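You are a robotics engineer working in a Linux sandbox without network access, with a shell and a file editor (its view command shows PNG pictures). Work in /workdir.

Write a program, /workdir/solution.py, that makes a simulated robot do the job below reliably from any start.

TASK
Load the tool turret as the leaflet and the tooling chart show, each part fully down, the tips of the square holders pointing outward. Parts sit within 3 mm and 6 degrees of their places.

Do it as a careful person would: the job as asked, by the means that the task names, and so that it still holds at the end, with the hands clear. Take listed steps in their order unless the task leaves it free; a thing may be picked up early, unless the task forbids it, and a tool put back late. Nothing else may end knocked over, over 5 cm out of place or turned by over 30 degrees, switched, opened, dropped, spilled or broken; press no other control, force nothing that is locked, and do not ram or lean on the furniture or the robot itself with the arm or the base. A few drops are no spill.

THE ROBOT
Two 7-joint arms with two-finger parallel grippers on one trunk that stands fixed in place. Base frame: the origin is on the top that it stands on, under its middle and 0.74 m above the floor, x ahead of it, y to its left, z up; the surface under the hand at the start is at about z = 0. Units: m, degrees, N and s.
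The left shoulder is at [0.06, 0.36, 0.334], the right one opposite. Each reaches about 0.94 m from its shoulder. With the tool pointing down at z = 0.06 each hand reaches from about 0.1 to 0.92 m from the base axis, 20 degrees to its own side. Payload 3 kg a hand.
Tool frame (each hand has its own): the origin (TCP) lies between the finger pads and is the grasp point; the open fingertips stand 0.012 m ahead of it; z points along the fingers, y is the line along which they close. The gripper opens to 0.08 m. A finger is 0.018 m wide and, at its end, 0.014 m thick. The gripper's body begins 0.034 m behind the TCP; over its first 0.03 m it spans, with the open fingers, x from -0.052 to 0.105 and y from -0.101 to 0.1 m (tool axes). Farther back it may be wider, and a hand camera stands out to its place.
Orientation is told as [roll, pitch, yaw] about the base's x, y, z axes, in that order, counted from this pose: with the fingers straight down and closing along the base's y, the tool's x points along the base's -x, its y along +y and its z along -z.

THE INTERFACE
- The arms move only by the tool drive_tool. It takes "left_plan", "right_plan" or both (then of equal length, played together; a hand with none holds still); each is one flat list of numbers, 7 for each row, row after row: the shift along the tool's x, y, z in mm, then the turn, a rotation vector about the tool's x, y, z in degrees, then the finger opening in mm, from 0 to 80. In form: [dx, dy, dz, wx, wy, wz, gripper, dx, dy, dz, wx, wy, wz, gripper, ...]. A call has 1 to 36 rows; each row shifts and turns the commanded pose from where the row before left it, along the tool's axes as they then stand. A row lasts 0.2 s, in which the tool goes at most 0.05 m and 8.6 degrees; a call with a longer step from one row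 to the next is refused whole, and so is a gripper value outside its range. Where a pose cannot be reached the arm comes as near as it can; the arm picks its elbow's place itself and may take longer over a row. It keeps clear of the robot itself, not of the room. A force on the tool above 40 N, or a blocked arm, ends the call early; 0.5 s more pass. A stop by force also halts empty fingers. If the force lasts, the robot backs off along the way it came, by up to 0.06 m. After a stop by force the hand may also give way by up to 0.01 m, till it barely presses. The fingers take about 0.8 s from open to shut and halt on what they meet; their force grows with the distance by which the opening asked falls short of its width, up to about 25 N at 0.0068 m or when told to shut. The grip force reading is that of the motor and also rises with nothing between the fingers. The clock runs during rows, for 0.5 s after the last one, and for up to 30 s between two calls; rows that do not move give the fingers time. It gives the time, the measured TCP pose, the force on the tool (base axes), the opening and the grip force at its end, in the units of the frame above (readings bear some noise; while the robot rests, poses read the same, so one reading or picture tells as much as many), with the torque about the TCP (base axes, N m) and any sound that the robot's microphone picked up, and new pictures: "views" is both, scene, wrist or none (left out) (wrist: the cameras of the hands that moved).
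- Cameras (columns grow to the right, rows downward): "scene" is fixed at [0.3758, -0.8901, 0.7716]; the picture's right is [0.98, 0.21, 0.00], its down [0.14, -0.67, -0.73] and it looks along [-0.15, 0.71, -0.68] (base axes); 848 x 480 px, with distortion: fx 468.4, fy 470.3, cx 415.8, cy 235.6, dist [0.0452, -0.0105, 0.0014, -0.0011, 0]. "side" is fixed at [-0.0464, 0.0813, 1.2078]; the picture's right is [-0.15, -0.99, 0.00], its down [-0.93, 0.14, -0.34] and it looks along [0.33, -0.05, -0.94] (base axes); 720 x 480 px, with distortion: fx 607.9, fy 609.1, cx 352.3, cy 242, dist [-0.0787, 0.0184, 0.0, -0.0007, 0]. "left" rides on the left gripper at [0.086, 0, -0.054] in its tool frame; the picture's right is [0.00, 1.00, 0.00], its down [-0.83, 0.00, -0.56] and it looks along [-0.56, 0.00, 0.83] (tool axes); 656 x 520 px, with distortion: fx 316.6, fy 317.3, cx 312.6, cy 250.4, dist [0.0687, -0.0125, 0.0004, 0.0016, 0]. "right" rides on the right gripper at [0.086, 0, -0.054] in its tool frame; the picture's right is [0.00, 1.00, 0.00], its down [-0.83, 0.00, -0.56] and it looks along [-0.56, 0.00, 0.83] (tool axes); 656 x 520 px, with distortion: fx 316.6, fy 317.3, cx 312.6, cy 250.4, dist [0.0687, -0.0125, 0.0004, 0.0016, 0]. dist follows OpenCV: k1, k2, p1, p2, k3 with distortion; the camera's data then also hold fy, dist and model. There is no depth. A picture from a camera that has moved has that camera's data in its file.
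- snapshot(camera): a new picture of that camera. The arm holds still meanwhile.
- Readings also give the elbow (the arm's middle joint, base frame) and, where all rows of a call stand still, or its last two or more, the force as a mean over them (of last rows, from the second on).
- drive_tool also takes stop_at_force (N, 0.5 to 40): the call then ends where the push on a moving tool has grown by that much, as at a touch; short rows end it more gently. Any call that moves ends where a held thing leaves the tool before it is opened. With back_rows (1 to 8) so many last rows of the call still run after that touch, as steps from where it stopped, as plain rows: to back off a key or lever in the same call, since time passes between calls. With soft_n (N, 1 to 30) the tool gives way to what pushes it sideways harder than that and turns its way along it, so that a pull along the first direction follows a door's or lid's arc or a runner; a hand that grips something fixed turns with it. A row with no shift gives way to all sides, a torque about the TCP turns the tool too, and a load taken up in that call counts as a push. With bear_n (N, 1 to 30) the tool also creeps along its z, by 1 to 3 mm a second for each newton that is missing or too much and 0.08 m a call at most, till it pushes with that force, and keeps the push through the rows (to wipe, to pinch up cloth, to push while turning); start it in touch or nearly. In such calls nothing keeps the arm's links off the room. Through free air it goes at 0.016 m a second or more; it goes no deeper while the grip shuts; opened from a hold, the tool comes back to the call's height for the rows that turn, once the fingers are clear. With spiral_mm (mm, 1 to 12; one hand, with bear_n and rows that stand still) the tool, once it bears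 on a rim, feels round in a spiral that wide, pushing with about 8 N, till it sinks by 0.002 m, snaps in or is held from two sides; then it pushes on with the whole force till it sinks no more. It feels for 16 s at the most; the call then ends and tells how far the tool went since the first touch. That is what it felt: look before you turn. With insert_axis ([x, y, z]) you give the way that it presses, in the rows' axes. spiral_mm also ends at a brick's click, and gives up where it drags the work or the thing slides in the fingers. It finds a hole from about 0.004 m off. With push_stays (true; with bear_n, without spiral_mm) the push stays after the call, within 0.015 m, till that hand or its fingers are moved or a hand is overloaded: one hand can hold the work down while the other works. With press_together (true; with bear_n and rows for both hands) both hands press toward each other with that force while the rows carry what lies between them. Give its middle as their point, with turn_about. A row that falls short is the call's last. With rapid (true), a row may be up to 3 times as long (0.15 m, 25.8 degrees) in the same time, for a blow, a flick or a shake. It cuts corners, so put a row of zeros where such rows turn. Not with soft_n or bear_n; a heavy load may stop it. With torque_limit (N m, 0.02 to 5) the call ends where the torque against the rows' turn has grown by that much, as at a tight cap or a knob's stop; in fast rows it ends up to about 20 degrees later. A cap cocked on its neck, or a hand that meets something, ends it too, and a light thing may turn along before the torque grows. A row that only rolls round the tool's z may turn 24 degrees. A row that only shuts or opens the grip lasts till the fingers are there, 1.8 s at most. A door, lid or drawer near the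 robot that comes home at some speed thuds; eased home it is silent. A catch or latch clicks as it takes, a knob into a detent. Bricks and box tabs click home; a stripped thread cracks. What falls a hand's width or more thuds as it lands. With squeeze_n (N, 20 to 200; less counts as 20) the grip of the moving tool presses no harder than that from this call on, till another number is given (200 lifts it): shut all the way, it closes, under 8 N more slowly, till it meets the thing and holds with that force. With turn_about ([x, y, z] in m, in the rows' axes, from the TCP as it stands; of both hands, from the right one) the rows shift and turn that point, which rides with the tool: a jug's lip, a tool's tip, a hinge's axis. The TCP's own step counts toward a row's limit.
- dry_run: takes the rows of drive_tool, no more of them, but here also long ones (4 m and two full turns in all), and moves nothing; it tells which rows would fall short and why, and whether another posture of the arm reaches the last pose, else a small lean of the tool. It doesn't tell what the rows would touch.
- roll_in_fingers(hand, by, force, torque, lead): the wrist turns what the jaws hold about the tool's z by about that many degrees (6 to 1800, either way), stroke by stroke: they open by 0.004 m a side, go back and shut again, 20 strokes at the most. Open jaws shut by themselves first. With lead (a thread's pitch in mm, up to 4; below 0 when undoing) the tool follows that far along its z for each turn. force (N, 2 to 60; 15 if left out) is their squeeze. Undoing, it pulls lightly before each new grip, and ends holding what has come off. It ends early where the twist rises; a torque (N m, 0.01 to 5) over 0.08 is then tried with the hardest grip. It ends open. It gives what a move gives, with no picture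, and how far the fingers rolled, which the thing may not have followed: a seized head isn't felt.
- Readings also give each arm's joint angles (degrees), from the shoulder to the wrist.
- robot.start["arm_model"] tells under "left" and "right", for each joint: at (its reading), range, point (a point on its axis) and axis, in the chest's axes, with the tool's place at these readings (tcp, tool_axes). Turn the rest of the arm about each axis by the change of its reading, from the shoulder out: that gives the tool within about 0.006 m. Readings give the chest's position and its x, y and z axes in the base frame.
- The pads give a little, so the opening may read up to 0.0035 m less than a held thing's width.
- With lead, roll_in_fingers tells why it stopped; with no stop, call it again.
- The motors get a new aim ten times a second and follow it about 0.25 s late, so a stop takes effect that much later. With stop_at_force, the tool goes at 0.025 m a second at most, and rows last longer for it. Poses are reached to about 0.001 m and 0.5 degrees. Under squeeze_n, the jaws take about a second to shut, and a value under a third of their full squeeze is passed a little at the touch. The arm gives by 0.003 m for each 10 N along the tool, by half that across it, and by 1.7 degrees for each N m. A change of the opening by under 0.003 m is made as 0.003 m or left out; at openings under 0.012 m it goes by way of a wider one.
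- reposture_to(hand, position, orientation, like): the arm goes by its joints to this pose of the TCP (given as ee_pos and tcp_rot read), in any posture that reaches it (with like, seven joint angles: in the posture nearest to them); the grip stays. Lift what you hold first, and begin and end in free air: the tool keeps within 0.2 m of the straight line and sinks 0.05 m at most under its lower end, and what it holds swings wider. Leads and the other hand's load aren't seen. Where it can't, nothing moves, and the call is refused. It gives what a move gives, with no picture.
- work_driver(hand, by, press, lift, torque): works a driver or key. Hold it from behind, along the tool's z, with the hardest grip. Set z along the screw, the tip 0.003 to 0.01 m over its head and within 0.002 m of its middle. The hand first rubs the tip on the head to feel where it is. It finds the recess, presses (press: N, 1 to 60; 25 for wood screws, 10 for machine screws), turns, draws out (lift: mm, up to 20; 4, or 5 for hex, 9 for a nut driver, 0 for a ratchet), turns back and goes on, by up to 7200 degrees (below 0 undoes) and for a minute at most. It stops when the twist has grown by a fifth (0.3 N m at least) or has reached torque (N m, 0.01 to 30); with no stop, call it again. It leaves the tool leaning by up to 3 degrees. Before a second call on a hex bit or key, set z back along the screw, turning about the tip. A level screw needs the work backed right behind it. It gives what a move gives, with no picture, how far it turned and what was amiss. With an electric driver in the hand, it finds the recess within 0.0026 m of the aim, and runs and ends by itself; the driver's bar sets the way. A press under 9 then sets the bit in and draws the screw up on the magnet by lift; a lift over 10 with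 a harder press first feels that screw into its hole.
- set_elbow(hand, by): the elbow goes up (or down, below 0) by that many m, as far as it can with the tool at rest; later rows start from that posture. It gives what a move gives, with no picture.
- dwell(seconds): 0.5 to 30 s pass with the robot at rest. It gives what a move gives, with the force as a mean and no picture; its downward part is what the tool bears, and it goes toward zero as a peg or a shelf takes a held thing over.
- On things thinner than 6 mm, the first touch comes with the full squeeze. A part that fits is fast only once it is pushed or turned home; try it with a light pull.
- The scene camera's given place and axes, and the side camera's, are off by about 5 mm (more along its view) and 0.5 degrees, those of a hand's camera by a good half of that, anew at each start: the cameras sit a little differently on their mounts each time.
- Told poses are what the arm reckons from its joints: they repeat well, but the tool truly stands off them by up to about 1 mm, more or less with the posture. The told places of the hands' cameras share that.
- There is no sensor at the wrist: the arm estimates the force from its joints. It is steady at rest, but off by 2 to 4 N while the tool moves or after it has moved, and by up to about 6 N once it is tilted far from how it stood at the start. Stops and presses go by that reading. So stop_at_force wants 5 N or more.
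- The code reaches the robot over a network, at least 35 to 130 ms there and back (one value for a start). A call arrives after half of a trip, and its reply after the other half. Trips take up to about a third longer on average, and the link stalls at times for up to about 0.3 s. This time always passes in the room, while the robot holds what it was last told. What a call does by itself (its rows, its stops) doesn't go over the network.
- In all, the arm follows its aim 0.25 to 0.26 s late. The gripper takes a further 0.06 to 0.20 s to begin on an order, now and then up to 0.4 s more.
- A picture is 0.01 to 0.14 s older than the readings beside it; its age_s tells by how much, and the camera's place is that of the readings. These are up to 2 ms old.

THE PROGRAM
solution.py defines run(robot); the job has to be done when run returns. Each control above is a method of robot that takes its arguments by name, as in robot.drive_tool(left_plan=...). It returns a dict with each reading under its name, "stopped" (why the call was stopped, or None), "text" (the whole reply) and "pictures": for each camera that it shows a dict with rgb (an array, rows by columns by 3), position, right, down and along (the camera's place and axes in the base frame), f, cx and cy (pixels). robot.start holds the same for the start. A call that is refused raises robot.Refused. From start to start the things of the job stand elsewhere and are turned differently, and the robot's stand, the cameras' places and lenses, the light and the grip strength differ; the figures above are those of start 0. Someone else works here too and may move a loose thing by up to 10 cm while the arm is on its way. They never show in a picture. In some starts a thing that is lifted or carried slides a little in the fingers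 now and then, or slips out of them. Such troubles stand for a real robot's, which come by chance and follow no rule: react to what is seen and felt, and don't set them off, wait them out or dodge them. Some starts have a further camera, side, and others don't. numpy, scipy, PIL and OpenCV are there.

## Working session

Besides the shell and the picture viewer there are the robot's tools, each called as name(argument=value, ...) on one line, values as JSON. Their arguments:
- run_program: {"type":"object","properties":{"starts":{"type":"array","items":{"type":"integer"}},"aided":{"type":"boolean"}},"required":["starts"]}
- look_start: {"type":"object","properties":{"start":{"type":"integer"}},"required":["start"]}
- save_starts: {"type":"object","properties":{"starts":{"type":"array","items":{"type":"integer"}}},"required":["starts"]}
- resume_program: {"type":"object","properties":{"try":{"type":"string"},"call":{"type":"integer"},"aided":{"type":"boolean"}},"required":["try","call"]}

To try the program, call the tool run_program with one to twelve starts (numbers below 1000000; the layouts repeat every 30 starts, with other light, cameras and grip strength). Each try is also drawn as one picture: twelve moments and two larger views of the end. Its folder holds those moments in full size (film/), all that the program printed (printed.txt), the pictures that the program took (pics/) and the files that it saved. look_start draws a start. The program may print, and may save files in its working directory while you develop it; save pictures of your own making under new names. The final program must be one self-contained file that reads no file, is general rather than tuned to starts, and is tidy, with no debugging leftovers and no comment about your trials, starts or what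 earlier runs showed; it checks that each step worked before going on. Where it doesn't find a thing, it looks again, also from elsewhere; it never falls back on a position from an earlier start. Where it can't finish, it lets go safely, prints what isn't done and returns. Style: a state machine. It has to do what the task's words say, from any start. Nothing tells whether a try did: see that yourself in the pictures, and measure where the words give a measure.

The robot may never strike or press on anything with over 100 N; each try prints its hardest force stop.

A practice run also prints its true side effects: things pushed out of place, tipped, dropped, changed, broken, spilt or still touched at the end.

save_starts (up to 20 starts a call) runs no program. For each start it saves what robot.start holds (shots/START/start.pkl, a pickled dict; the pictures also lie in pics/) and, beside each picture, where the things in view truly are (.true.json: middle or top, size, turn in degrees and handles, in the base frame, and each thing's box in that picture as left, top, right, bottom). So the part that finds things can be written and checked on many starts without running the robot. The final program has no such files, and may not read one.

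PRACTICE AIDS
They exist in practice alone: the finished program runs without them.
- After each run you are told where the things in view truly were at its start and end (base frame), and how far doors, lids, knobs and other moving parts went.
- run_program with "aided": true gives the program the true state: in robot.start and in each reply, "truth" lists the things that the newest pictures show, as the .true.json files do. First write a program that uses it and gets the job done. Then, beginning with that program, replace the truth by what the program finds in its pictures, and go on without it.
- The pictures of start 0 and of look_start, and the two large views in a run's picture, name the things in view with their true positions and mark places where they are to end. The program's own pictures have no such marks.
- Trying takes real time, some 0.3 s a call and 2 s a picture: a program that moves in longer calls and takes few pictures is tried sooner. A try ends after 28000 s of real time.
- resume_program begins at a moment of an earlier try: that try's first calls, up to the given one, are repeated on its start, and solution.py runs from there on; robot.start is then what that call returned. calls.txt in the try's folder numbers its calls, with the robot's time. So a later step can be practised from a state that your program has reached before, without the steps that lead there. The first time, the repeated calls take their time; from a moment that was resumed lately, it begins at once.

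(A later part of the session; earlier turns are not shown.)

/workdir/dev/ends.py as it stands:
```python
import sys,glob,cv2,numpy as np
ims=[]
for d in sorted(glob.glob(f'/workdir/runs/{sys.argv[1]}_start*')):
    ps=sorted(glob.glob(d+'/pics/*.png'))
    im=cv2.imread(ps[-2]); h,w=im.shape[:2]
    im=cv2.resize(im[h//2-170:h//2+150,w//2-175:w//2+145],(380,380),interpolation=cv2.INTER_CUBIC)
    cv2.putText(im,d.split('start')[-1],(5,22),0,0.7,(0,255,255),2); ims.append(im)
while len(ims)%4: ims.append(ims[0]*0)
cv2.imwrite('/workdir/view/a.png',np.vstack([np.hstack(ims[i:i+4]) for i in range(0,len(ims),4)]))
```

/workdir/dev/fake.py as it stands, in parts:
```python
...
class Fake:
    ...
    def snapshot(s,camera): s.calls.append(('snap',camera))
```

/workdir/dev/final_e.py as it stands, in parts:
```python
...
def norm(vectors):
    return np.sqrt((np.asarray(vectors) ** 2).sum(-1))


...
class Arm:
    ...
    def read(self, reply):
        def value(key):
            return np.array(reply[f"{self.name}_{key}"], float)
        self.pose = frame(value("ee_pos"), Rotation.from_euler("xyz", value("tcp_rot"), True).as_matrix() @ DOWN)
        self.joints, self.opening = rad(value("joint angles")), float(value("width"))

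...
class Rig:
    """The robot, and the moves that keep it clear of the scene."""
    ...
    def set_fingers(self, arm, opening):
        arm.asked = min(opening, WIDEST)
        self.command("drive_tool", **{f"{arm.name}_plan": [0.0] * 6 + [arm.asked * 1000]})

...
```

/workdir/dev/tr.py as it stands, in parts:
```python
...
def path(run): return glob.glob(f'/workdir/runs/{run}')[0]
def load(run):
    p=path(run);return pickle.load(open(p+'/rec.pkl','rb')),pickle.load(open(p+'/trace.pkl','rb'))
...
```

View /workdir/view/a.png

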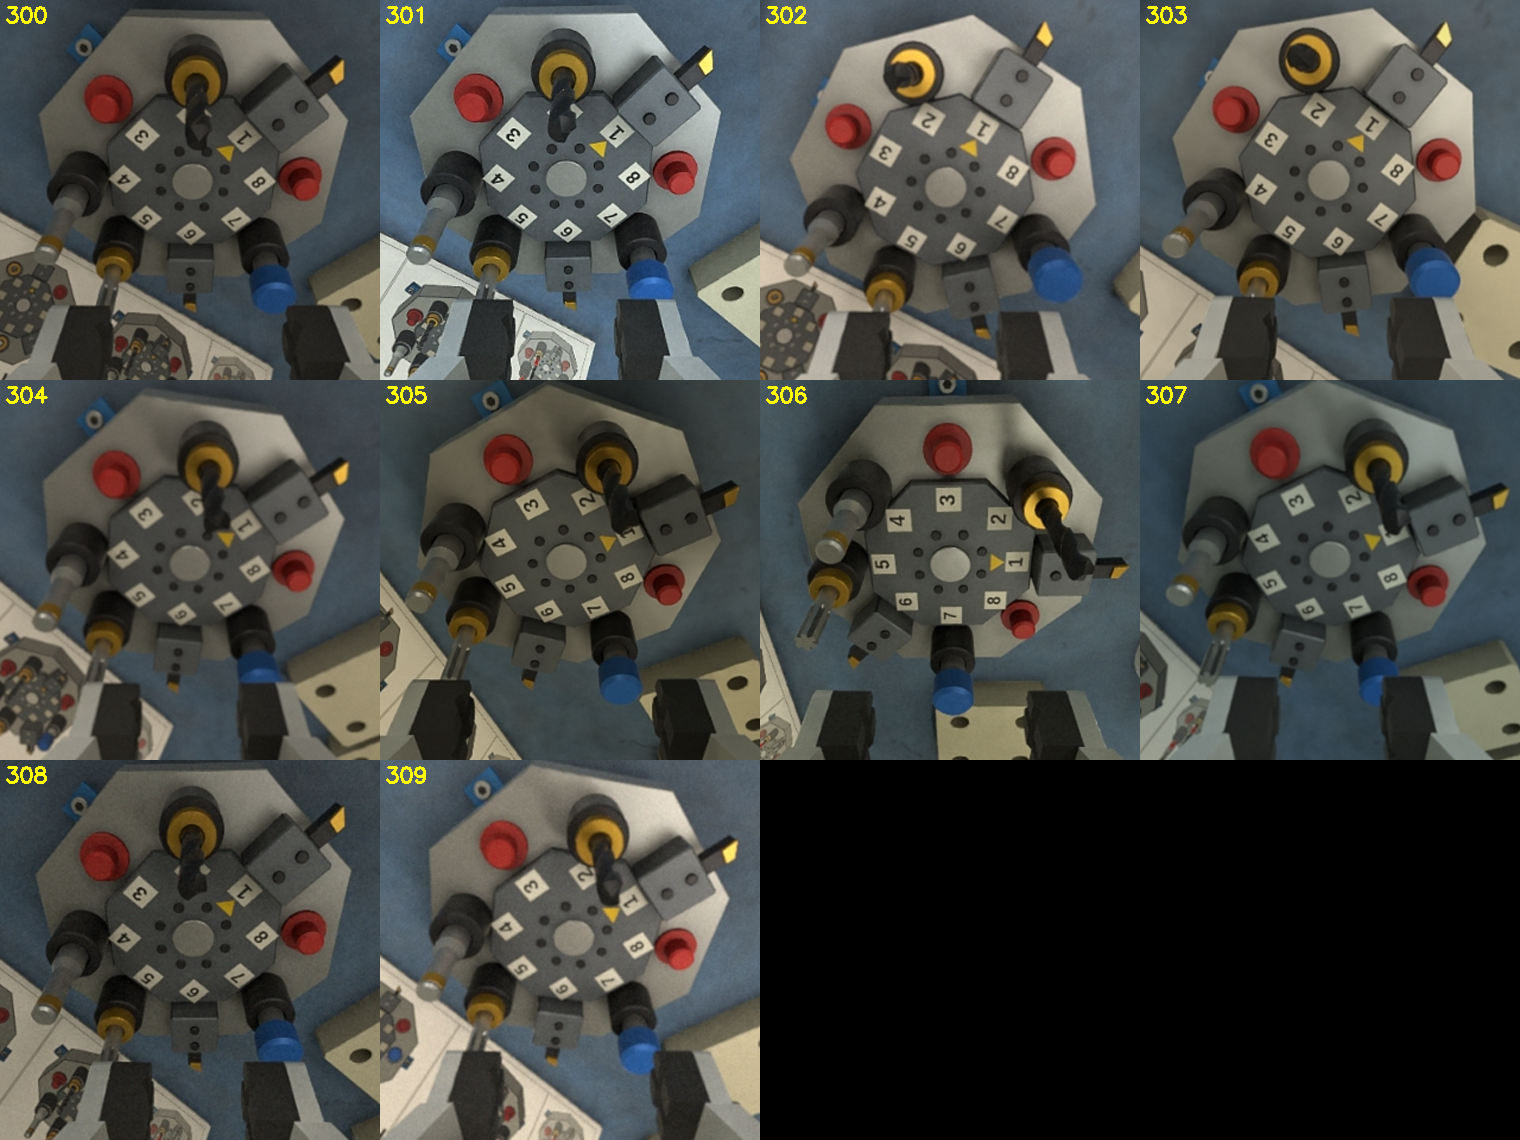

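run_program(starts=[310,311,312,313,314,315,316,317,318,319])

```text
start 310: the program ran to its end; ended at 672 s after 411 calls; force stops 0; side effects: none; picture: runs/050_start310/film.png
truly, at the start (base frame, m): round tool holder middle [0.215, 0.292, 0.034], turned 128.0 degrees; round tool holder middle [0.175, 0.168, 0.034], turned 93.0 degrees; round tool holder middle [0.44, -0.583, 0.034], turned 65.0 degrees; round tool holder middle [0.406, -0.233, 0.034], turned 158.0 degrees; square tool holder middle [0.375, 0.059, 0.033], turned -85.0 degrees; square tool holder middle [0.157, -0.239, 0.033], turned -88.0 degrees; blanking stopper middle [0.333, 0.384, 0.022], turned 176.0 degrees; blanking stopper middle [0.32, -0.595, 0.022], turned -2.0 degrees; reducing sleeve middle [0.159, -0.033, 0.019], turned 119.0 degrees; reducing sleeve middle [0.223, -0.232, 0.019], turned -77.0 degrees; twist drill middle [0.389, 0.317, 0.062], turned -91.0 degrees; reamer middle [0.289, -0.524, 0.049], turned -86.0 degrees; boring bar middle [0.444, 0.316, 0.05], turned -91.0 degrees; stock stop middle [0.428, -0.454, 0.034], turned -129.0 degrees; leaflet middle [0.626, -0.015, 0.133], turned -91.0 degrees; tool stand middle [0.389, 0.317, 0.016], turned -91.0 degrees
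truly, at the end (base frame, m): round tool holder middle [0.426, -0.1, 0.058], turned 175.0 degrees; round tool holder middle [0.401, -0.161, 0.058], turned 110.0 degrees; round tool holder middle [0.34, -0.014, 0.058], turned 127.0 degrees; round tool holder middle [0.279, -0.161, 0.058], turned 81.0 degrees; square tool holder middle [0.242, -0.1, 0.057], turned -180.0 degrees; square tool holder middle [0.41, -0.03, 0.057], turned 45.0 degrees; blanking stopper middle [0.34, -0.186, 0.058], turned 102.0 degrees; blanking stopper middle [0.279, -0.039, 0.058], turned 2.0 degrees; reducing sleeve middle [0.426, -0.1, 0.085], turned 172.0 degrees; reducing sleeve middle [0.279, -0.161, 0.085], turned -36.0 degrees; twist drill middle [0.278, -0.161, 0.122], turned -47.0 degrees; reamer middle [0.426, -0.1, 0.109], turned -51.0 degrees; boring bar middle [0.4, -0.161, 0.11], turned -72.0 degrees; stock stop middle [0.34, -0.015, 0.098], turned -49.0 degrees
The turret is loaded.

start 311: the program ran to its end; ended at 757 s after 467 calls; force stops 0; side effects: none; picture: runs/050_start311/film.png
truly, at the start (base frame, m): round tool holder middle [0.47, -0.108, 0.034], turned 45.0 degrees; round tool holder middle [0.177, 0.206, 0.034], turned -62.0 degrees; round tool holder middle [0.463, -0.628, 0.034], turned -122.0 degrees; round tool holder middle [0.373, -0.369, 0.034], turned -10.0 degrees; square tool holder middle [0.105, 0.018, 0.033], turned 96.0 degrees; square tool holder middle [0.452, -0.306, 0.033], turned -105.0 degrees; blanking stopper middle [0.317, 0.294, 0.022], turned -107.0 degrees; blanking stopper middle [0.183, -0.616, 0.022], turned -98.0 degrees; reducing sleeve middle [0.474, -0.036, 0.019], turned 161.0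 degrees; reducing sleeve middle [0.268, -0.714, 0.019], turned -154.0 degrees; twist drill middle [0.334, 0.199, 0.062], turned -82.0 degrees; reamer middle [0.305, -0.601, 0.049], turned -91.0 degrees; boring bar middle [0.388, 0.206, 0.05], turned -82.0 degrees; stock stop middle [0.206, -0.247, 0.034], turned 85.0 degrees; leaflet middle [0.615, -0.138, 0.133], turned -89.0 degrees; holder stand middle [0.295, -0.475, 0.019], turned -90.0 degrees
truly, at the end (base frame, m): round tool holder middle [0.401, -0.261, 0.058], turned 12.0 degrees; round tool holder middle [0.28, -0.261, 0.058], turned -54.0 degrees; round tool holder middle [0.426, -0.2, 0.058], turned -67.0 degrees; round tool holder middle [0.34, -0.114, 0.058], turned 140.0 degrees; square tool holder middle [0.409, -0.131, 0.057], turned 45.0 degrees; square tool holder middle [0.242, -0.2, 0.057], turned -180.0 degrees; blanking stopper middle [0.34, -0.286, 0.058], turned -123.0 degrees; blanking stopper middle [0.279, -0.139, 0.058], turned 23.0 degrees; reducing sleeve middle [0.279, -0.26, 0.085], turned -2.0 degrees; reducing sleeve middle [0.426, -0.199, 0.085], turned -111.0 degrees; twist drill middle [0.279, -0.261, 0.122], turned -1.0 degrees; reamer middle [0.426, -0.199, 0.109], turned 9.0 degrees; boring bar middle [0.401, -0.261, 0.11], turned 56.0 degrees; stock stop middle [0.34, -0.114, 0.098], turned -105.0 degrees; tool stand middle [0.305, -0.601, 0.016], turned -91.0 degrees
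lift: the round holder slipped out
lift: the stock stop slipped out
The turret is loaded.

start 312: the program ran to its end; ended at 939 s after 570 calls; force stops 0; side effects: none; picture: runs/050_start312/film.png
truly, at the start (base frame, m): round tool holder middle [0.215, -0.132, 0.034], turned 29.0 degrees; round tool holder middle [0.413, -0.08, 0.034], turned -59.0 degrees; round tool holder middle [0.153, -0.496, 0.034], turned 101.0 degrees; round tool holder middle [0.462, -0.515, 0.034], turned 116.0 degrees; square tool holder middle [0.547, 0.135, 0.033], turned 54.0 degrees; square tool holder middle [0.263, -0.736, 0.033], turned 155.0 degrees; blanking stopper middle [0.409, 0.044, 0.022], turned 109.0 degrees; blanking stopper middle [0.339, -0.341, 0.022], turned -88.0 degrees; reducing sleeve middle [0.324, 0.296, 0.019], turned -88.0 degrees; reducing sleeve middle [0.215, -0.641, 0.019], turned -3.0 degrees; twist drill middle [0.378, 0.227, 0.062], turned -90.0 degrees; reamer middle [0.358, -0.599, 0.049], turned -81.0 degrees; boring bar middle [0.433, 0.227, 0.05], turned -90.0 degrees; stock stop middle [0.41, -0.349, 0.034], turned -149.0 degrees; leaflet middle [0.579, -0.184, 0.133], turned -84.0 degrees; tooling chart middle [0.668, -0.615, 0.133], turned -90.0 degrees
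truly, at the end (base frame, m): round tool holder middle [0.426, -0.2, 0.058], turned -64.0 degrees; round tool holder middle [0.279, -0.261, 0.058], turned -84.0 degrees; round tool holder middle [0.34, -0.114, 0.058], turned -126.0 degrees; round tool holder middle [0.401, -0.261, 0.058], turned 93.0 degrees; square tool holder middle [0.242, -0.2, 0.057], turned -180.0 degrees; square tool holder middle [0.41, -0.131, 0.057], turned 45.0 degrees; blanking stopper middle [0.34, -0.286, 0.058], turned 70.0 degrees; blanking stopper middle [0.279, -0.139, 0.058], turned -39.0 degrees; reducing sleeve middle [0.28, -0.261, 0.085], turned -91.0 degrees; reducing sleeve middle [0.426, -0.2, 0.085], turned 41.0 degrees; twist drill middle [0.28, -0.261, 0.122], turned -9.0 degrees; reamer middle [0.426, -0.2, 0.109], turned -15.0 degrees; boring bar middle [0.401, -0.261, 0.11], turned 62.0 degrees; stock stop middle [0.339, -0.114, 0.098], turned -102.0 degrees; tool stand middle [0.358, -0.599, 0.016], turned -81.0 degrees
align: the round holder slipped out
align: the round holder slipped out
The turret is loaded.

start 313: the program ran to its end; ended at 681 s after 420 calls; force stops 0; side effects: none; picture: runs/050_start313/film.png
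truly, at the start (base frame, m): round tool holder middle [0.47, -0.058, 0.034], turned 146.0 degrees; round tool holder middle [0.183, -0.269, 0.034], turned -28.0 degrees; round tool holder middle [0.144, -0.614, 0.034], turned 63.0 degrees; round tool holder middle [0.451, -0.292, 0.034], turned -132.0 degrees; square tool holder middle [0.17, -0.052, 0.033], turned -6.0 degrees; square tool holder middle [0.117, -0.532, 0.02], turned 122.0 degrees; blanking stopper middle [0.181, -0.123, 0.022], turned -21.0 degrees; blanking stopper middle [0.459, -0.511, 0.022], turned -113.0 degrees; reducing sleeve middle [0.081, 0.021, 0.019], turned 102.0 degrees; reducing sleeve middle [0.384, -0.545, 0.019], turned 26.0 degrees; twist drill middle [0.275, 0.228, 0.062], turned -116.0 degrees; reamer middle [0.335, -0.608, 0.049], turned -93.0 degrees; boring bar middle [0.324, 0.205, 0.05], turned -116.0 degrees; stock stop middle [0.376, -0.428, 0.034], turned 56.0 degrees; leaflet middle [0.631, -0.145, 0.133], turned -87.0 degrees; holder stand middle [0.246, -0.454, 0.019], turned -87.0 degrees
truly, at the end (base frame, m): round tool holder middle [0.279, -0.261, 0.058], turned -4.0 degrees; round tool holder middle [0.34, -0.114, 0.058], turned -109.0 degrees; round tool holder middle [0.426, -0.2, 0.058], turned 109.0 degrees; round tool holder middle [0.401, -0.261, 0.058], turned -129.0 degrees; square tool holder middle [0.242, -0.2, 0.057], turned -180.0 degrees; square tool holder middle [0.409, -0.131, 0.057], turned 45.0 degrees; blanking stopper middle [0.34, -0.286, 0.058], turned -96.0 degrees; blanking stopper middle [0.279, -0.139, 0.058], turned -146.0 degrees; reducing sleeve middle [0.425, -0.2, 0.085], turned 90.0 degrees; reducing sleeve middle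 [0.279, -0.261, 0.085], turned 48.0 degrees; twist drill middle [0.279, -0.261, 0.122], turned -57.0 degrees; reamer middle [0.425, -0.2, 0.109], turned 0.0 degrees; boring bar middle [0.401, -0.261, 0.11], turned -61.0 degrees; stock stop middle [0.34, -0.114, 0.098], turned 99.0 degrees; tool stand middle [0.335, -0.608, 0.016], turned -93.0 degrees
The turret is loaded.

start 314: the program ran to its end; ended at 747 s after 478 calls; force stops 0; side effects: none; picture: runs/050_start314/film.png
truly, at the start (base frame, m): round tool holder middle [0.152, 0.043, 0.034], turned 7.0 degrees; round tool holder middle [0.393, 0.103, 0.034], turned -103.0 degrees; round tool holder middle [0.431, -0.432, 0.034], turned 135.0 degrees; round tool holder middle [0.205, -0.161, 0.034], turned 59.0 degrees; square tool holder middle [0.391, 0.3, 0.033], turned 55.0 degrees; square tool holder middle [0.123, -0.157, 0.033], turned -162.0 degrees; blanking stopper middle [0.159, 0.186, 0.022], turned 0.0 degrees; blanking stopper middle [0.142, -0.473, 0.022], turned 105.0 degrees; reducing sleeve middle [0.377, 0.184, 0.019], turned 135.0 degrees; reducing sleeve middle [0.366, -0.134, 0.019], turned -141.0 degrees; twist drill middle [0.263, 0.426, 0.062], turned -108.0 degrees; reamer middle [0.276, -0.398, 0.049], turned -96.0 degrees; boring bar middle [0.316, 0.409, 0.05], turned -108.0 degrees; stock stop middle [0.241, -0.492, 0.034], turned 41.0 degrees; leaflet middle [0.555, 0.074, 0.133], turned -85.0 degrees; tooling chart middle [0.584, -0.438, 0.133], turned -85.0 degrees
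truly, at the end (base frame, m): round tool holder middle [0.351, -0.061, 0.058], turned -22.0 degrees; round tool holder middle [0.376, 0.0, 0.058], turned -104.0 degrees; round tool holder middle [0.229, -0.061, 0.058], turned -133.0 degrees; round tool holder middle [0.29, 0.086, 0.058], turned 41.0 degrees; square tool holder middle [0.192, 0.0, 0.057], turned 180.0 degrees; square tool holder middle [0.359, 0.07, 0.057], turned 46.0 degrees; blanking stopper middle [0.29, -0.086, 0.058], turned 11.0 degrees; blanking stopper middle [0.229, 0.061, 0.058], turned -131.0 degrees; reducing sleeve middle [0.229, -0.061, 0.085], turned 65.0 degrees; reducing sleeve middle [0.376, 0.0, 0.085], turned -128.0 degrees; twist drill middle [0.229, -0.062, 0.122], turned -164.0 degrees; reamer middle [0.376, 0.0, 0.109], turned -125.0 degrees; boring bar middle [0.351, -0.06, 0.11], turned -46.0 degrees; stock stop middle [0.29, 0.086, 0.098], turned 83.0 degrees
approach: a round holder is not where it was
The turret is loaded.

start 315: the program ran to its end; ended at 734 s after 472 calls; force stops 0; side effects: none; picture: runs/050_start315/film.png
truly, at the start (base frame, m): round tool holder middle [0.106, 0.181, 0.034], turned 166.0 degrees; round tool holder middle [0.327, 0.174, 0.02], turned 12.0 degrees; round tool holder middle [0.211, -0.524, 0.034], turned -149.0 degrees; round tool holder middle [0.126, -0.207, 0.034], turned -31.0 degrees; square tool holder middle [0.45, 0.248, 0.033], turned -164.0 degrees; square tool holder middle [0.14, 0.009, 0.033], turned -95.0 degrees; blanking stopper middle [0.223, 0.085, 0.022], turned 37.0 degrees; blanking stopper middle [0.197, -0.322, 0.022], turned 169.0 degrees; reducing sleeve middle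 [0.486, -0.073, 0.019], turned 100.0 degrees; twist drill middle [0.321, 0.438, 0.062], turned -112.0 degrees; reamer middle [0.299, -0.396, 0.049], turned -95.0 degrees; boring bar middle [0.372, 0.417, 0.05], turned -112.0 degrees; stock stop middle [0.374, -0.469, 0.034], turned 160.0 degrees; leaflet middle [0.63, 0.128, 0.133], turned -94.0 degrees; tooling chart middle [0.604, -0.41, 0.133], turned -82.0 degrees; tool stand middle [0.321, 0.438, 0.016], turned -112.0 degrees
truly, at the end (base frame, m): round tool holder middle [0.279, -0.061, 0.058], turned -87.0 degrees; round tool holder middle [0.34, 0.086, 0.058], turned 145.0 degrees; round tool holder middle [0.426, 0.0, 0.058], turned 151.0 degrees; round tool holder middle [0.401, -0.061, 0.058], turned 27.0 degrees; square tool holder middle [0.241, 0.0, 0.057], turned -180.0 degrees; square tool holder middle [0.409, 0.07, 0.057], turned 45.0 degrees; blanking stopper middle [0.279, 0.061, 0.058], turned 37.0 degrees; blanking stopper middle [0.34, -0.086, 0.058], turned -117.0 degrees; reducing sleeve middle [0.426, 0.0, 0.085], turned -113.0 degrees; reducing sleeve middle [0.279, -0.061, 0.085], turned 140.0 degrees; twist drill middle [0.279, -0.061, 0.122], turned -101.0 degrees; reamer middle [0.426, 0.0, 0.109], turned -111.0 degrees; boring bar middle [0.4, -0.061, 0.11], turned -94.0 degrees; stock stop middle [0.34, 0.086, 0.098], turned 140.0 degrees
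The turret is loaded.

start 316: the program ran to its end; ended at 958 s after 589 calls; force stops 0; side effects: none; picture: runs/050_start316/film.png
truly, at the start (base frame, m): round tool holder middle [0.492, 0.207, 0.034], turned -90.0 degrees; round tool holder middle [0.278, 0.034, 0.034], turned 52.0 degrees; round tool holder middle [0.41, -0.313, 0.034], turned -92.0 degrees; round tool holder middle [0.188, -0.094, 0.034], turned 66.0 degrees; square tool holder middle [0.323, 0.418, 0.033], turned -72.0 degrees; square tool holder middle [0.127, -0.201, 0.033], turned 147.0 degrees; blanking stopper middle [0.176, 0.069, 0.022], turned -57.0 degrees; blanking stopper middle [0.204, -0.011, 0.022], turned 24.0 degrees; reducing sleeve middle [0.101, 0.236, 0.019], turned 35.0 degrees; reducing sleeve middle [0.186, -0.566, 0.019], turned -70.0 degrees; twist drill middle [0.335, 0.288, 0.062], turned -88.0 degrees; reamer middle [0.376, -0.53, 0.049], turned -56.0 degrees; boring bar middle [0.39, 0.29, 0.05], turned -88.0 degrees; stock stop middle [0.266, -0.22, 0.034], turned 96.0 degrees; tooling chart middle [0.652, -0.535, 0.133], turned -87.0 degrees; leaflet middle [0.637, -0.068, 0.133], turned -95.0 degrees
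truly, at the end (base frame, m): round tool holder middle [0.34, -0.014, 0.058], turned 118.0 degrees; round tool holder middle [0.426, -0.1, 0.058], turned 118.0 degrees; round tool holder middle [0.279, -0.161, 0.058], turned -152.0 degrees; round tool holder middle [0.401, -0.161, 0.058], turned 14.0 degrees; square tool holder middle [0.242, -0.1, 0.057], turned -180.0 degrees; square tool holder middle [0.41, -0.031, 0.057], turned 44.0 degrees; blanking stopper middle [0.279, -0.039, 0.058], turned -117.0 degrees; blanking stopper middle [0.34, -0.186, 0.058], turned 25.0 degrees; reducing sleeve middle [0.426, -0.1, 0.085], turned 112.0 degrees; reducing sleeve middle [0.279, -0.161, 0.085], turned 22.0 degrees; twist drill middle [0.279, -0.161, 0.122], turned 12.0 degrees; reamer middle [0.426, -0.1, 0.109], turned 1.0 degrees; boring bar middle [0.4, -0.161, 0.11], turned -29.0 degrees; stock stop middle [0.339, -0.014, 0.098], turned 143.0 degrees
lift: the round holder slipped out
lower: the round holder may have swung in the fingers
lift: the sleeve slipped out
carry: the right arm was stopped (stopped (right hand): the held thing left the tool; the commanded pose is now the measured one)
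lower: the reamer stops 4 mm short
The turret is loaded.

start 317: the program ran to its end; ended at 704 s after 433 calls; force stops 0; side effects: none; picture: runs/050_start317/film.png
truly, at the start (base frame, m): round tool holder middle [0.182, 0.702, 0.034], turned -173.0 degrees; round tool holder middle [0.415, 0.356, 0.034], turned -90.0 degrees; round tool holder middle [0.198, 0.135, 0.034], turned 17.0 degrees; round tool holder middle [0.146, 0.213, 0.034], turned -2.0 degrees; square tool holder middle [0.148, 0.532, 0.033], turned -156.0 degrees; square tool holder middle [0.347, 0.041, 0.033], turned 88.0 degrees; blanking stopper middle [0.439, 0.534, 0.022], turned 125.0 degrees; blanking stopper middle [0.446, -0.111, 0.022], turned 158.0 degrees; reducing sleeve middle [0.206, 0.063, 0.019], turned -104.0 degrees; twist drill middle [0.33, 0.609, 0.062], turned -97.0 degrees; reamer middle [0.204, -0.215, 0.049], turned -116.0 degrees; boring bar middle [0.385, 0.603, 0.05], turned -97.0 degrees; stock stop middle [0.127, 0.063, 0.034], turned 115.0 degrees; leaflet middle [0.561, 0.279, 0.133], turned -87.0 degrees; holder stand middle [0.295, 0.475, 0.019], turned -90.0 degrees; tool stand middle [0.33, 0.609, 0.016], turned -97.0 degrees
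truly, at the end (base frame, m): round tool holder middle [0.34, 0.286, 0.058], turned 111.0 degrees; round tool holder middle [0.279, 0.139, 0.058], turned -50.0 degrees; round tool holder middle [0.426, 0.2, 0.058], turned 160.0 degrees; round tool holder middle [0.4, 0.14, 0.058], turned 0.0 degrees; square tool holder middle [0.409, 0.269, 0.057], turned 45.0 degrees; square tool holder middle [0.241, 0.2, 0.057], turned 180.0 degrees; blanking stopper middle [0.279, 0.261, 0.058], turned 88.0 degrees; blanking stopper middle [0.34, 0.114, 0.058], turned 159.0 degrees; reducing sleeve middle [0.425, 0.2, 0.085], turned 58.0 degrees; reducing sleeve middle [0.279, 0.14, 0.085], turned -121.0 degrees; twist drill middle [0.279, 0.14, 0.122], turned -156.0 degrees; reamer middle [0.425, 0.2, 0.109], turned -105.0 degrees; boring bar middle [0.4, 0.14, 0.11], turned -134.0 degrees; stock stop middle [0.339, 0.286, 0.098], turned 61.0 degrees; tool stand middle [0.33, 0.609, 0.016], turned -97.0 degrees
The turret is loaded.

start 318: the program ran to its end; ended at 739 s after 456 calls; force stops 0; side effects: none; picture: runs/050_start318/film.png
truly, at the start (base frame, m): round tool holder middle [0.533, 0.641, 0.034], turned 91.0 degrees; round tool holder middle [0.401, 0.348, 0.034], turned -75.0 degrees; round tool holder middle [0.186, 0.164, 0.034], turned 71.0 degrees; round tool holder middle [0.43, -0.018, 0.034], turned -179.0 degrees; square tool holder middle [0.09, 0.573, 0.033], turned -20.0 degrees; square tool holder middle [0.229, 0.081, 0.033], turned -173.0 degrees; blanking stopper middle [0.177, 0.718, 0.022], turned 98.0 degrees; blanking stopper middle [0.107, 0.108, 0.022], turned 92.0 degrees; reducing sleeve middle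 [0.434, 0.697, 0.019], turned 126.0 degrees; reducing sleeve middle [0.366, 0.102, 0.019], turned 60.0 degrees; twist drill middle [0.274, 0.643, 0.062], turned -86.0 degrees; reamer middle [0.276, -0.146, 0.049], turned -91.0 degrees; boring bar middle [0.329, 0.646, 0.05], turned -86.0 degrees; stock stop middle [0.141, -0.188, 0.034], turned 37.0 degrees; leaflet middle [0.554, 0.286, 0.133], turned -94.0 degrees; holder stand middle [0.245, 0.525, 0.019], turned -90.0 degrees
truly, at the end (base frame, m): round tool holder middle [0.376, 0.25, 0.058], turned 168.0 degrees; round tool holder middle [0.35, 0.189, 0.058], turned -150.0 degrees; round tool holder middle [0.29, 0.336, 0.058], turned -172.0 degrees; round tool holder middle [0.229, 0.189, 0.058], turned -33.0 degrees; square tool holder middle [0.359, 0.319, 0.057], turned 45.0 degrees; square tool holder middle [0.192, 0.25, 0.057], turned -180.0 degrees; blanking stopper middle [0.229, 0.311, 0.058], turned 3.0 degrees; blanking stopper middle [0.29, 0.164, 0.058], turned 1.0 degrees; reducing sleeve middle [0.229, 0.189, 0.085], turned 6.0 degrees; reducing sleeve middle [0.375, 0.25, 0.085], turned 57.0 degrees; twist drill middle [0.229, 0.189, 0.122], turned -170.0 degrees; reamer middle [0.375, 0.25, 0.109], turned -78.0 degrees; boring bar middle [0.35, 0.189, 0.11], turned -151.0 degrees; stock stop middle [0.29, 0.336, 0.098], turned -18.0 degrees; tool stand middle [0.274, 0.642, 0.016], turned -86.0 degrees; holder stand middle [0.245, 0.525, 0.019], turned -90.0 degrees
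The turret is loaded.

start 319: the program ran to its end; ended at 650 s after 407 calls; force stops 0; side effects: none; picture: runs/050_start319/film.png
truly, at the start (base frame, m): round tool holder middle [0.473, 0.191, 0.034], turned 40.0 degrees; round tool holder middle [0.336, 0.246, 0.034], turned -58.0 degrees; round tool holder middle [0.19, 0.04, 0.034], turned 6.0 degrees; round tool holder middle [0.452, -0.122, 0.034], turned 65.0 degrees; square tool holder middle [0.441, 0.419, 0.033], turned 54.0 degrees; square tool holder middle [0.302, -0.04, 0.033], turned 153.0 degrees; blanking stopper middle [0.388, 0.321, 0.022], turned -59.0 degrees; blanking stopper middle [0.357, -0.361, 0.022], turned 81.0 degrees; reducing sleeve middle [0.148, 0.24, 0.019], turned -78.0 degrees; reducing sleeve middle [0.09, -0.198, 0.019], turned -147.0 degrees; twist drill middle [0.218, 0.532, 0.062], turned -85.0 degrees; reamer middle [0.319, -0.296, 0.049], turned -93.0 degrees; stock stop middle [0.452, -0.229, 0.034], turned -130.0 degrees; holder stand middle [0.295, 0.375, 0.019], turned -90.0 degrees; tooling chart middle [0.598, -0.249, 0.133], turned -92.0 degrees; tool stand middle [0.218, 0.532, 0.016], turned -85.0 degrees
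truly, at the end (base frame, m): round tool holder middle [0.401, 0.039, 0.058], turned -16.0 degrees; round tool holder middle [0.426, 0.1, 0.058], turned -154.0 degrees; round tool holder middle [0.34, 0.186, 0.058], turned 65.0 degrees; round tool holder middle [0.279, 0.039, 0.058], turned 150.0 degrees; square tool holder middle [0.241, 0.1, 0.057], turned 180.0 degrees; square tool holder middle [0.41, 0.17, 0.057], turned 45.0 degrees; blanking stopper middle [0.34, 0.014, 0.058], turned 5.0 degrees; blanking stopper middle [0.279, 0.161, 0.058], turned -131.0 degrees; reducing sleeve middle [0.28, 0.039, 0.085], turned -4.0 degrees; reducing sleeve middle [0.426, 0.1, 0.085], turned -177.0 degrees; twist drill middle [0.28, 0.039, 0.122], turned -156.0 degrees; reamer middle [0.426, 0.1, 0.109], turned 83.0 degrees; boring bar middle [0.401, 0.039, 0.11], turned -93.0 degrees; stock stop middle [0.34, 0.185, 0.098], turned -50.0 degrees; tool stand middle [0.218, 0.532, 0.016], turned -85.0 degrees
The turret is loaded.
```

```bash
cd /workdir/dev && python ends.py 050; cd ..; cmp solution.py runs/050_start319/solution.py && cmp solution.py runs/048_start290/solution.py && echo same; head -22 solution.py; grep -nE "trace|truth|open\(|pickle|imwrite|imread|sleep|TODO|debug|start [0-9]|__import__" solution.py; grep -n "print(" solution.py; grep -nE "#" solution.py | grep -viE "# -{5,}" | cut -c1-150 | head -70; cat runs/04[89]_start*/printed.txt runs/050_start*/printed.txt | grep -cE "slipped out|left the tool"; grep -lE "slipped out|left the tool" runs/04[89]_start*/printed.txt runs/050_start*/printed.txt | wc -l
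```

```text
same
"""Load the tool turret as the leaflet and the tooling chart show.

The hand cameras survey the bench and are calibrated on the turret. A state machine then takes
the leaflet's steps in order: it plans a carry, looks closely, grips, measures the part in the
fingers, sets it down, and checks the result. Lengths are in metres, angles in radians.
"""
import contextlib
import enum
import functools
import itertools
from collections import Counter, defaultdict, namedtuple

import cv2
import numpy as np
from scipy import ndimage
from scipy.optimize import linear_sum_assignment
from scipy.sparse.csgraph import dijkstra
from scipy.spatial.transform import Rotation


# ---------------------------------------------------------------------------------- geometry

1963:                print(f"{state.name.lower()}: {trouble}")
1971:        print("Not done: " + ", ".join(undone) if undone else "The turret is loaded.")
186:CROSSWISE, ENDWISE = turn(2, np.pi / 2), turn(0, np.pi / 2)   # the fingers close along the part's x or z, not its y
275:# A stopper looks the same either way up, but for its flange, which lies half a millimetre toward the knob.
280:# A square holder looks the same from four sides, but for its tip.
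283:# The leaflet's steps 2 to 5 with the chart's stations, numbered anticlockwise from the arrow.
402:DOWN = np.diag([-1.0, 1.0, -1.0])                         # the tool's axes at roll = pitch = yaw = 0
405:PAD = 0.003                                               # the pads' middle lies so far ahead of the TCP
417:# Balls that fill the right arm's links: the joint, from, to, radius. The left arm is its mirror image.
468:        self.mount = np.eye(4)                            # correction of the camera's told pose
469:        self.white = None                                 # how the camera shows a grey as light as the bench
470:        self.asked = WIDEST                               # the opening last asked for
471:        self.load = None                                  # the part in the fingers, in the tool frame
472:        self.barred = []                                  # postures to which no way was found
552:# Ranges of lightness, warmth and greenness: logarithms, against a grey as light as the bench.
572:# The ways in which a pose may change, as shifts and turns of a telling size.
900:        self.hints = []                                   # parts that may be there, each after its worth
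901:        self.in_vain = []                                 # places where the hand went for a part and did not get it
1319:UNFOLDED = rad([-15, 0, 110])                             # joints 2 to 4 where the wrist has room to turn over
1522:Grip = namedtuple("Grip", "cost pose width")              # pose: the tool in the part's frame
1523:Stance = namedtuple("Stance", "cost tool hover")          # hover: the joints with the tool risen
1524:Plan = namedtuple("Plan", "cost arm part width pick goal job", defaults=[None])      # a nudge: width 0, goal a shift
1525:EASY, HARD, NUDGE = 5.5, 11, 15                           # costs: taken at once; worth avoiding; that of a nudge
1527:PLAY = 0.003                                              # the least gap between an open finger and its part
1528:Mesh = namedtuple("Mesh", "slant spins")                  # grips slant by so many degrees past each multiple of 15
1634:        self.assessed = set()                             # parts known to stay within easy reach
1635:        self.known_picks = defaultdict(dict)              # by part, mesh and grip, while the scene stays as it is
1636:        self.failed = []                                  # tool poses at which a grip went wrong
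1637:        self.shifts = Counter()                           # how often each part was set aside
1874:# The survey's camera places (x, y toward the arm's own side, z), with yaw and dip in degrees.
1936:IN_HAND, BELOW = 0.13, 0.22                               # how far a part is from the camera
1949:        self.plan = None                                  # the carry in hand
1950:        self.target = None                                # the tool pose that the hand is making for
1951:        self.doubt = None                                 # the place to look at after a trouble
1952:        self.doubted = []                                 # places where a thing was missed, and looked for since
1953:        self.retaken = Counter()                          # by kind, how often a load was hard to make out
16
10
```

View /workdir/view/a.png

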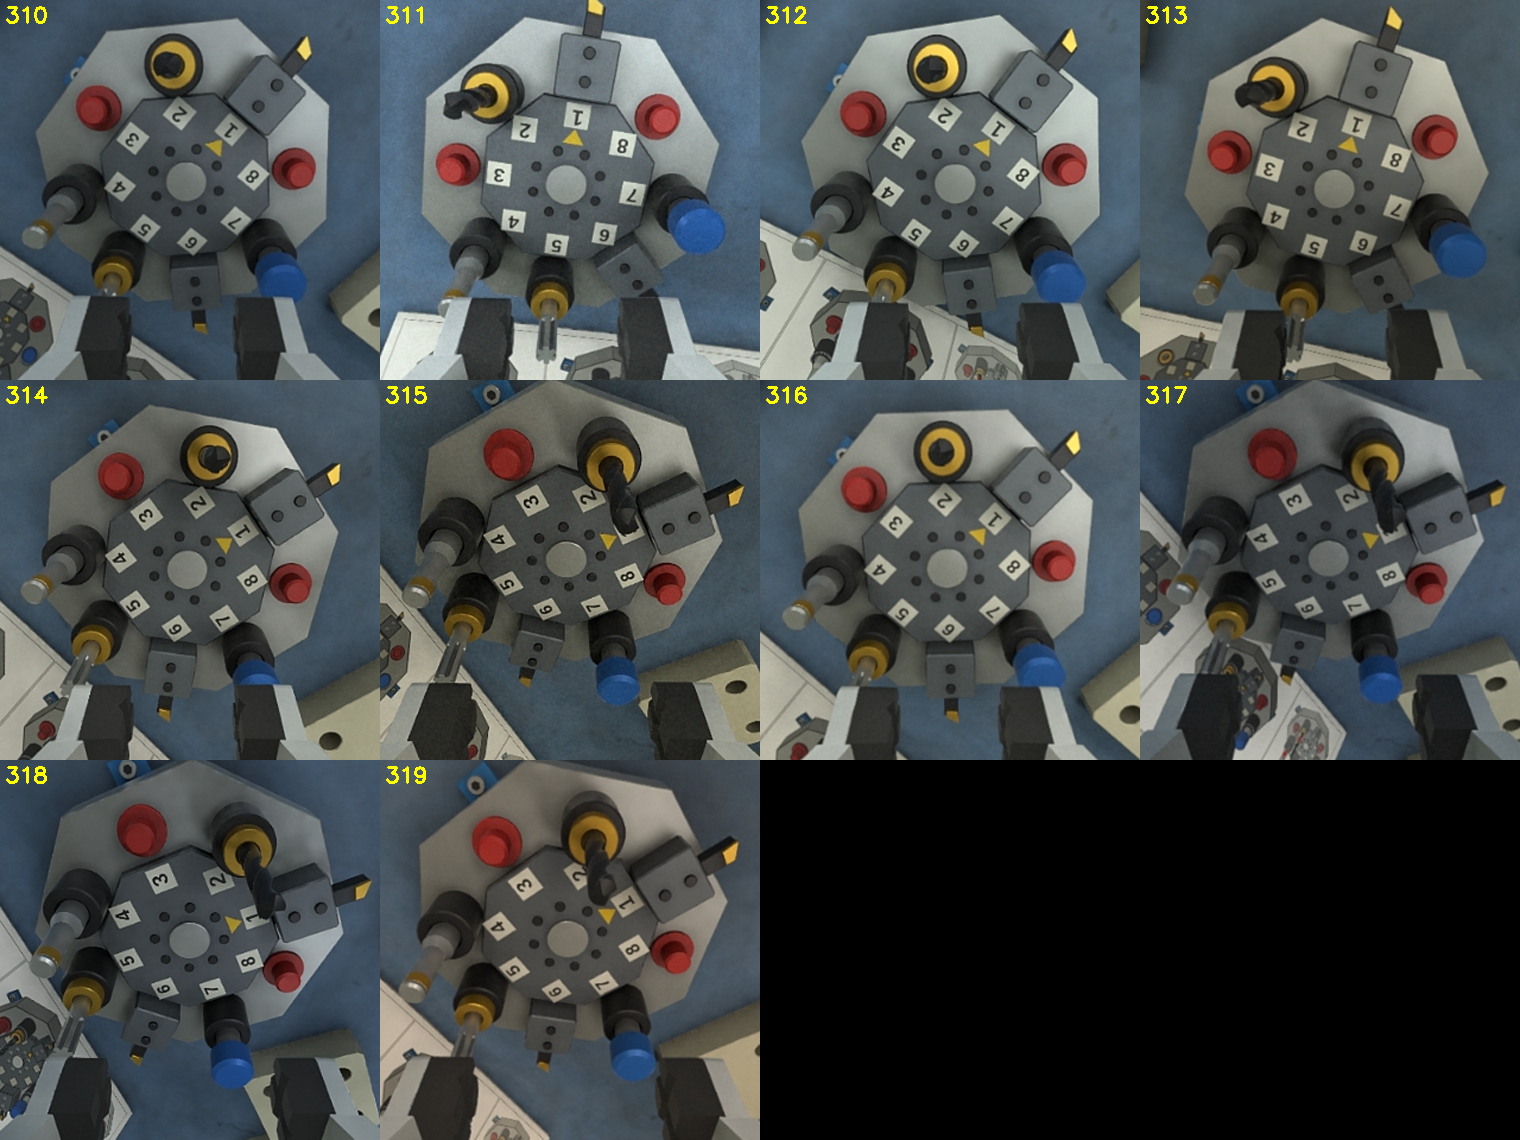

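View /workdir/runs/050_start316/film.png

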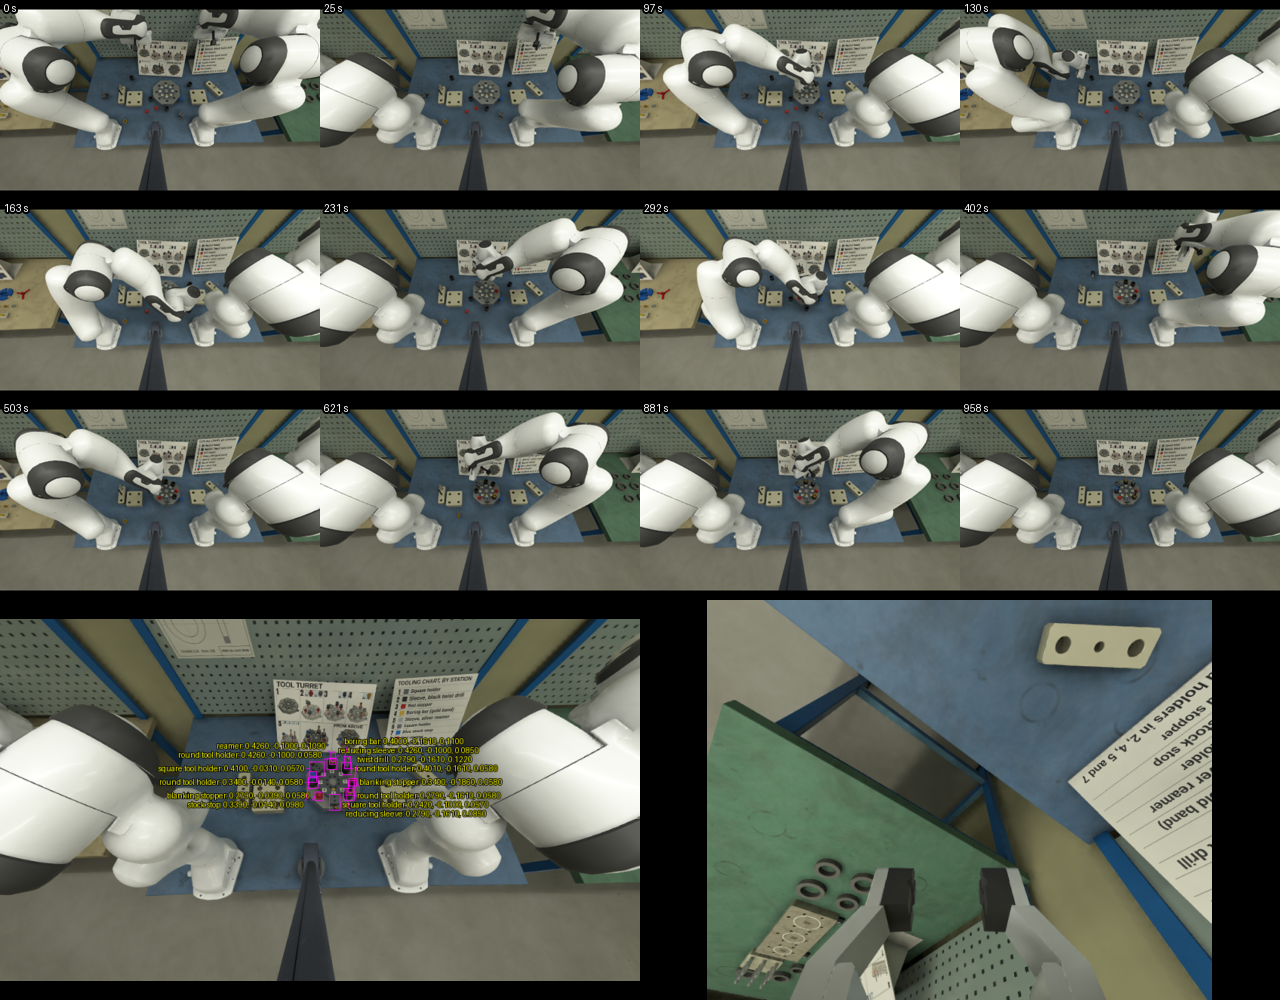

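```bash
cd /workdir/dev && sed -n 66,95p ../runs/048_start296/calls.txt | tr '\n' ';'; echo; ls ../runs/048_start296/pics/*.png | sed 's/.*\///' | awk -F_ '$1>=70 && $1<=146' | tr '\n' ' '; python - <<'E'
import glob,json,cv2,numpy as np
d='/workdir/runs/048_start296'
P=np.array([0.18,-0.29,0.015]);ims=[]
for f in sorted(glob.glob(d+'/pics/*.json')):
    n=int(f.split('/')[-1][:3])
    if not 72<=n<=146 or not('left' in f or 'right' in f): continue
    j=json.load(open(f))
    if 'position' not in j: continue
    v=P-j['position'];z=v@j['along']
    if z<0.05: continue
    u,w=j['cx']+j['f']*(v@j['right'])/z,j['cy']+j['f']*(v@j['down'])/z
    if not(-20<u<676 and -20<w<540): continue
    im=cv2.imread(f[:-5]+'.png');r=int(j['f']*0.13/z);im=cv2.copyMakeBorder(im,r+30,r+30,r+30,r+30,0)
    c=cv2.resize(im[int(w)+30:int(w)+30+2*r,int(u)+30:int(u)+30+2*r],(280,280),interpolation=cv2.INTER_AREA)
    cv2.putText(c,f'{n} {np.linalg.norm(v):.2f}',(3,16),0,0.5,(0,255,255),1);ims.append(c)
ims=ims[:20]
while len(ims)%5: ims.append(ims[0]*0)
cv2.imwrite('/workdir/view/a.png',np.vstack([np.hstack(ims[i:i+5]) for i in range(0,len(ims),5)]))
E
```

```text
66 134.8 s snapshot;67 135.9 s drive_tool;68 136.9 s drive_tool;69 138.5 s drive_tool;70 138.6 s snapshot;71 141.2 s reposture_to;72 143.2 s reposture_to;73 144.1 s reposture_to;74 144.3 s snapshot;75 145.9 s drive_tool;76 152.9 s drive_tool;77 153.9 s drive_tool;78 155.5 s drive_tool;79 155.6 s snapshot;80 167.8 s reposture_to;81 170.4 s reposture_to;82 171.7 s drive_tool;83 174.4 s reposture_to;84 176.2 s reposture_to;85 178.1 s reposture_to;86 178.2 s snapshot;87 179.1 s drive_tool;88 182.7 s drive_tool;89 182.8 s snapshot;90 183.9 s drive_tool;91 184.9 s drive_tool;92 186.6 s drive_tool;93 188.1 s drive_tool;94 189.8 s reposture_to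;95 192.2 s reposture_to;
078_right.png 081_right.png 086_right.png 090_right.png 097_right.png 106_left.png 109_left.png 122_right.png 124_right.png 129_right.png 132_right.png 140_right.png 143_right.png 145_right.png 
```

View /workdir/view/a.png

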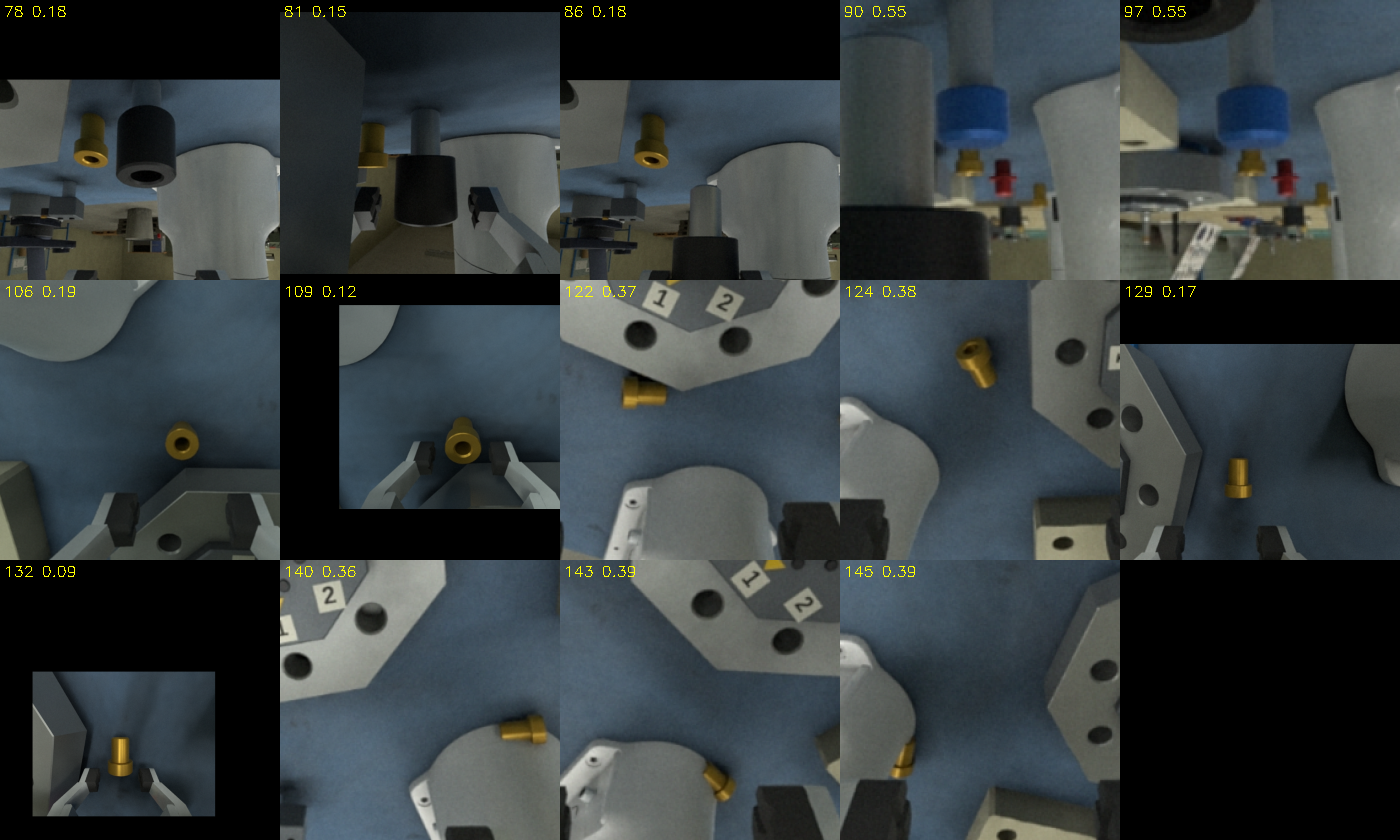

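```bash
cd /workdir && cat > dev/x296.py <<'E'


def run(robot):
    rig = Rig(robot); arm = rig.arms[1]
    np.set_printoptions(precision=4, suppress=True)
    def show(tag):
        r = robot.snapshot(camera="right")
        for t in r.get("truth", []):
            if 'sleeve' in str(t): print(tag, t)
        print(tag, 'opening', arm.opening)
    print('tool', arm.pose, arm.opening)
    arm.asked = arm.opening
    show('start')
    rig.set_fingers(arm, 0.026); show('light')
    rig.set_fingers(arm, 0); show('shut')
E
python - <<'E'
import sys;sys.path.insert(0,'/workdir/dev')
s=open('/workdir/dev/final_e.py').read()+open('/workdir/dev/x296.py').read()
open('/workdir/solution.py','w').write(s)
E
python - <<'E'
import cv2
a=cv2.imread('/workdir/runs/048_start296/pics/132_right.png');b=cv2.imread('/workdir/runs/048_start296/pics/129_right.png')
import numpy as np
cv2.imwrite('/workdir/view/a.png',np.hstack([b,a]))
E
```

```text
(no output)
```

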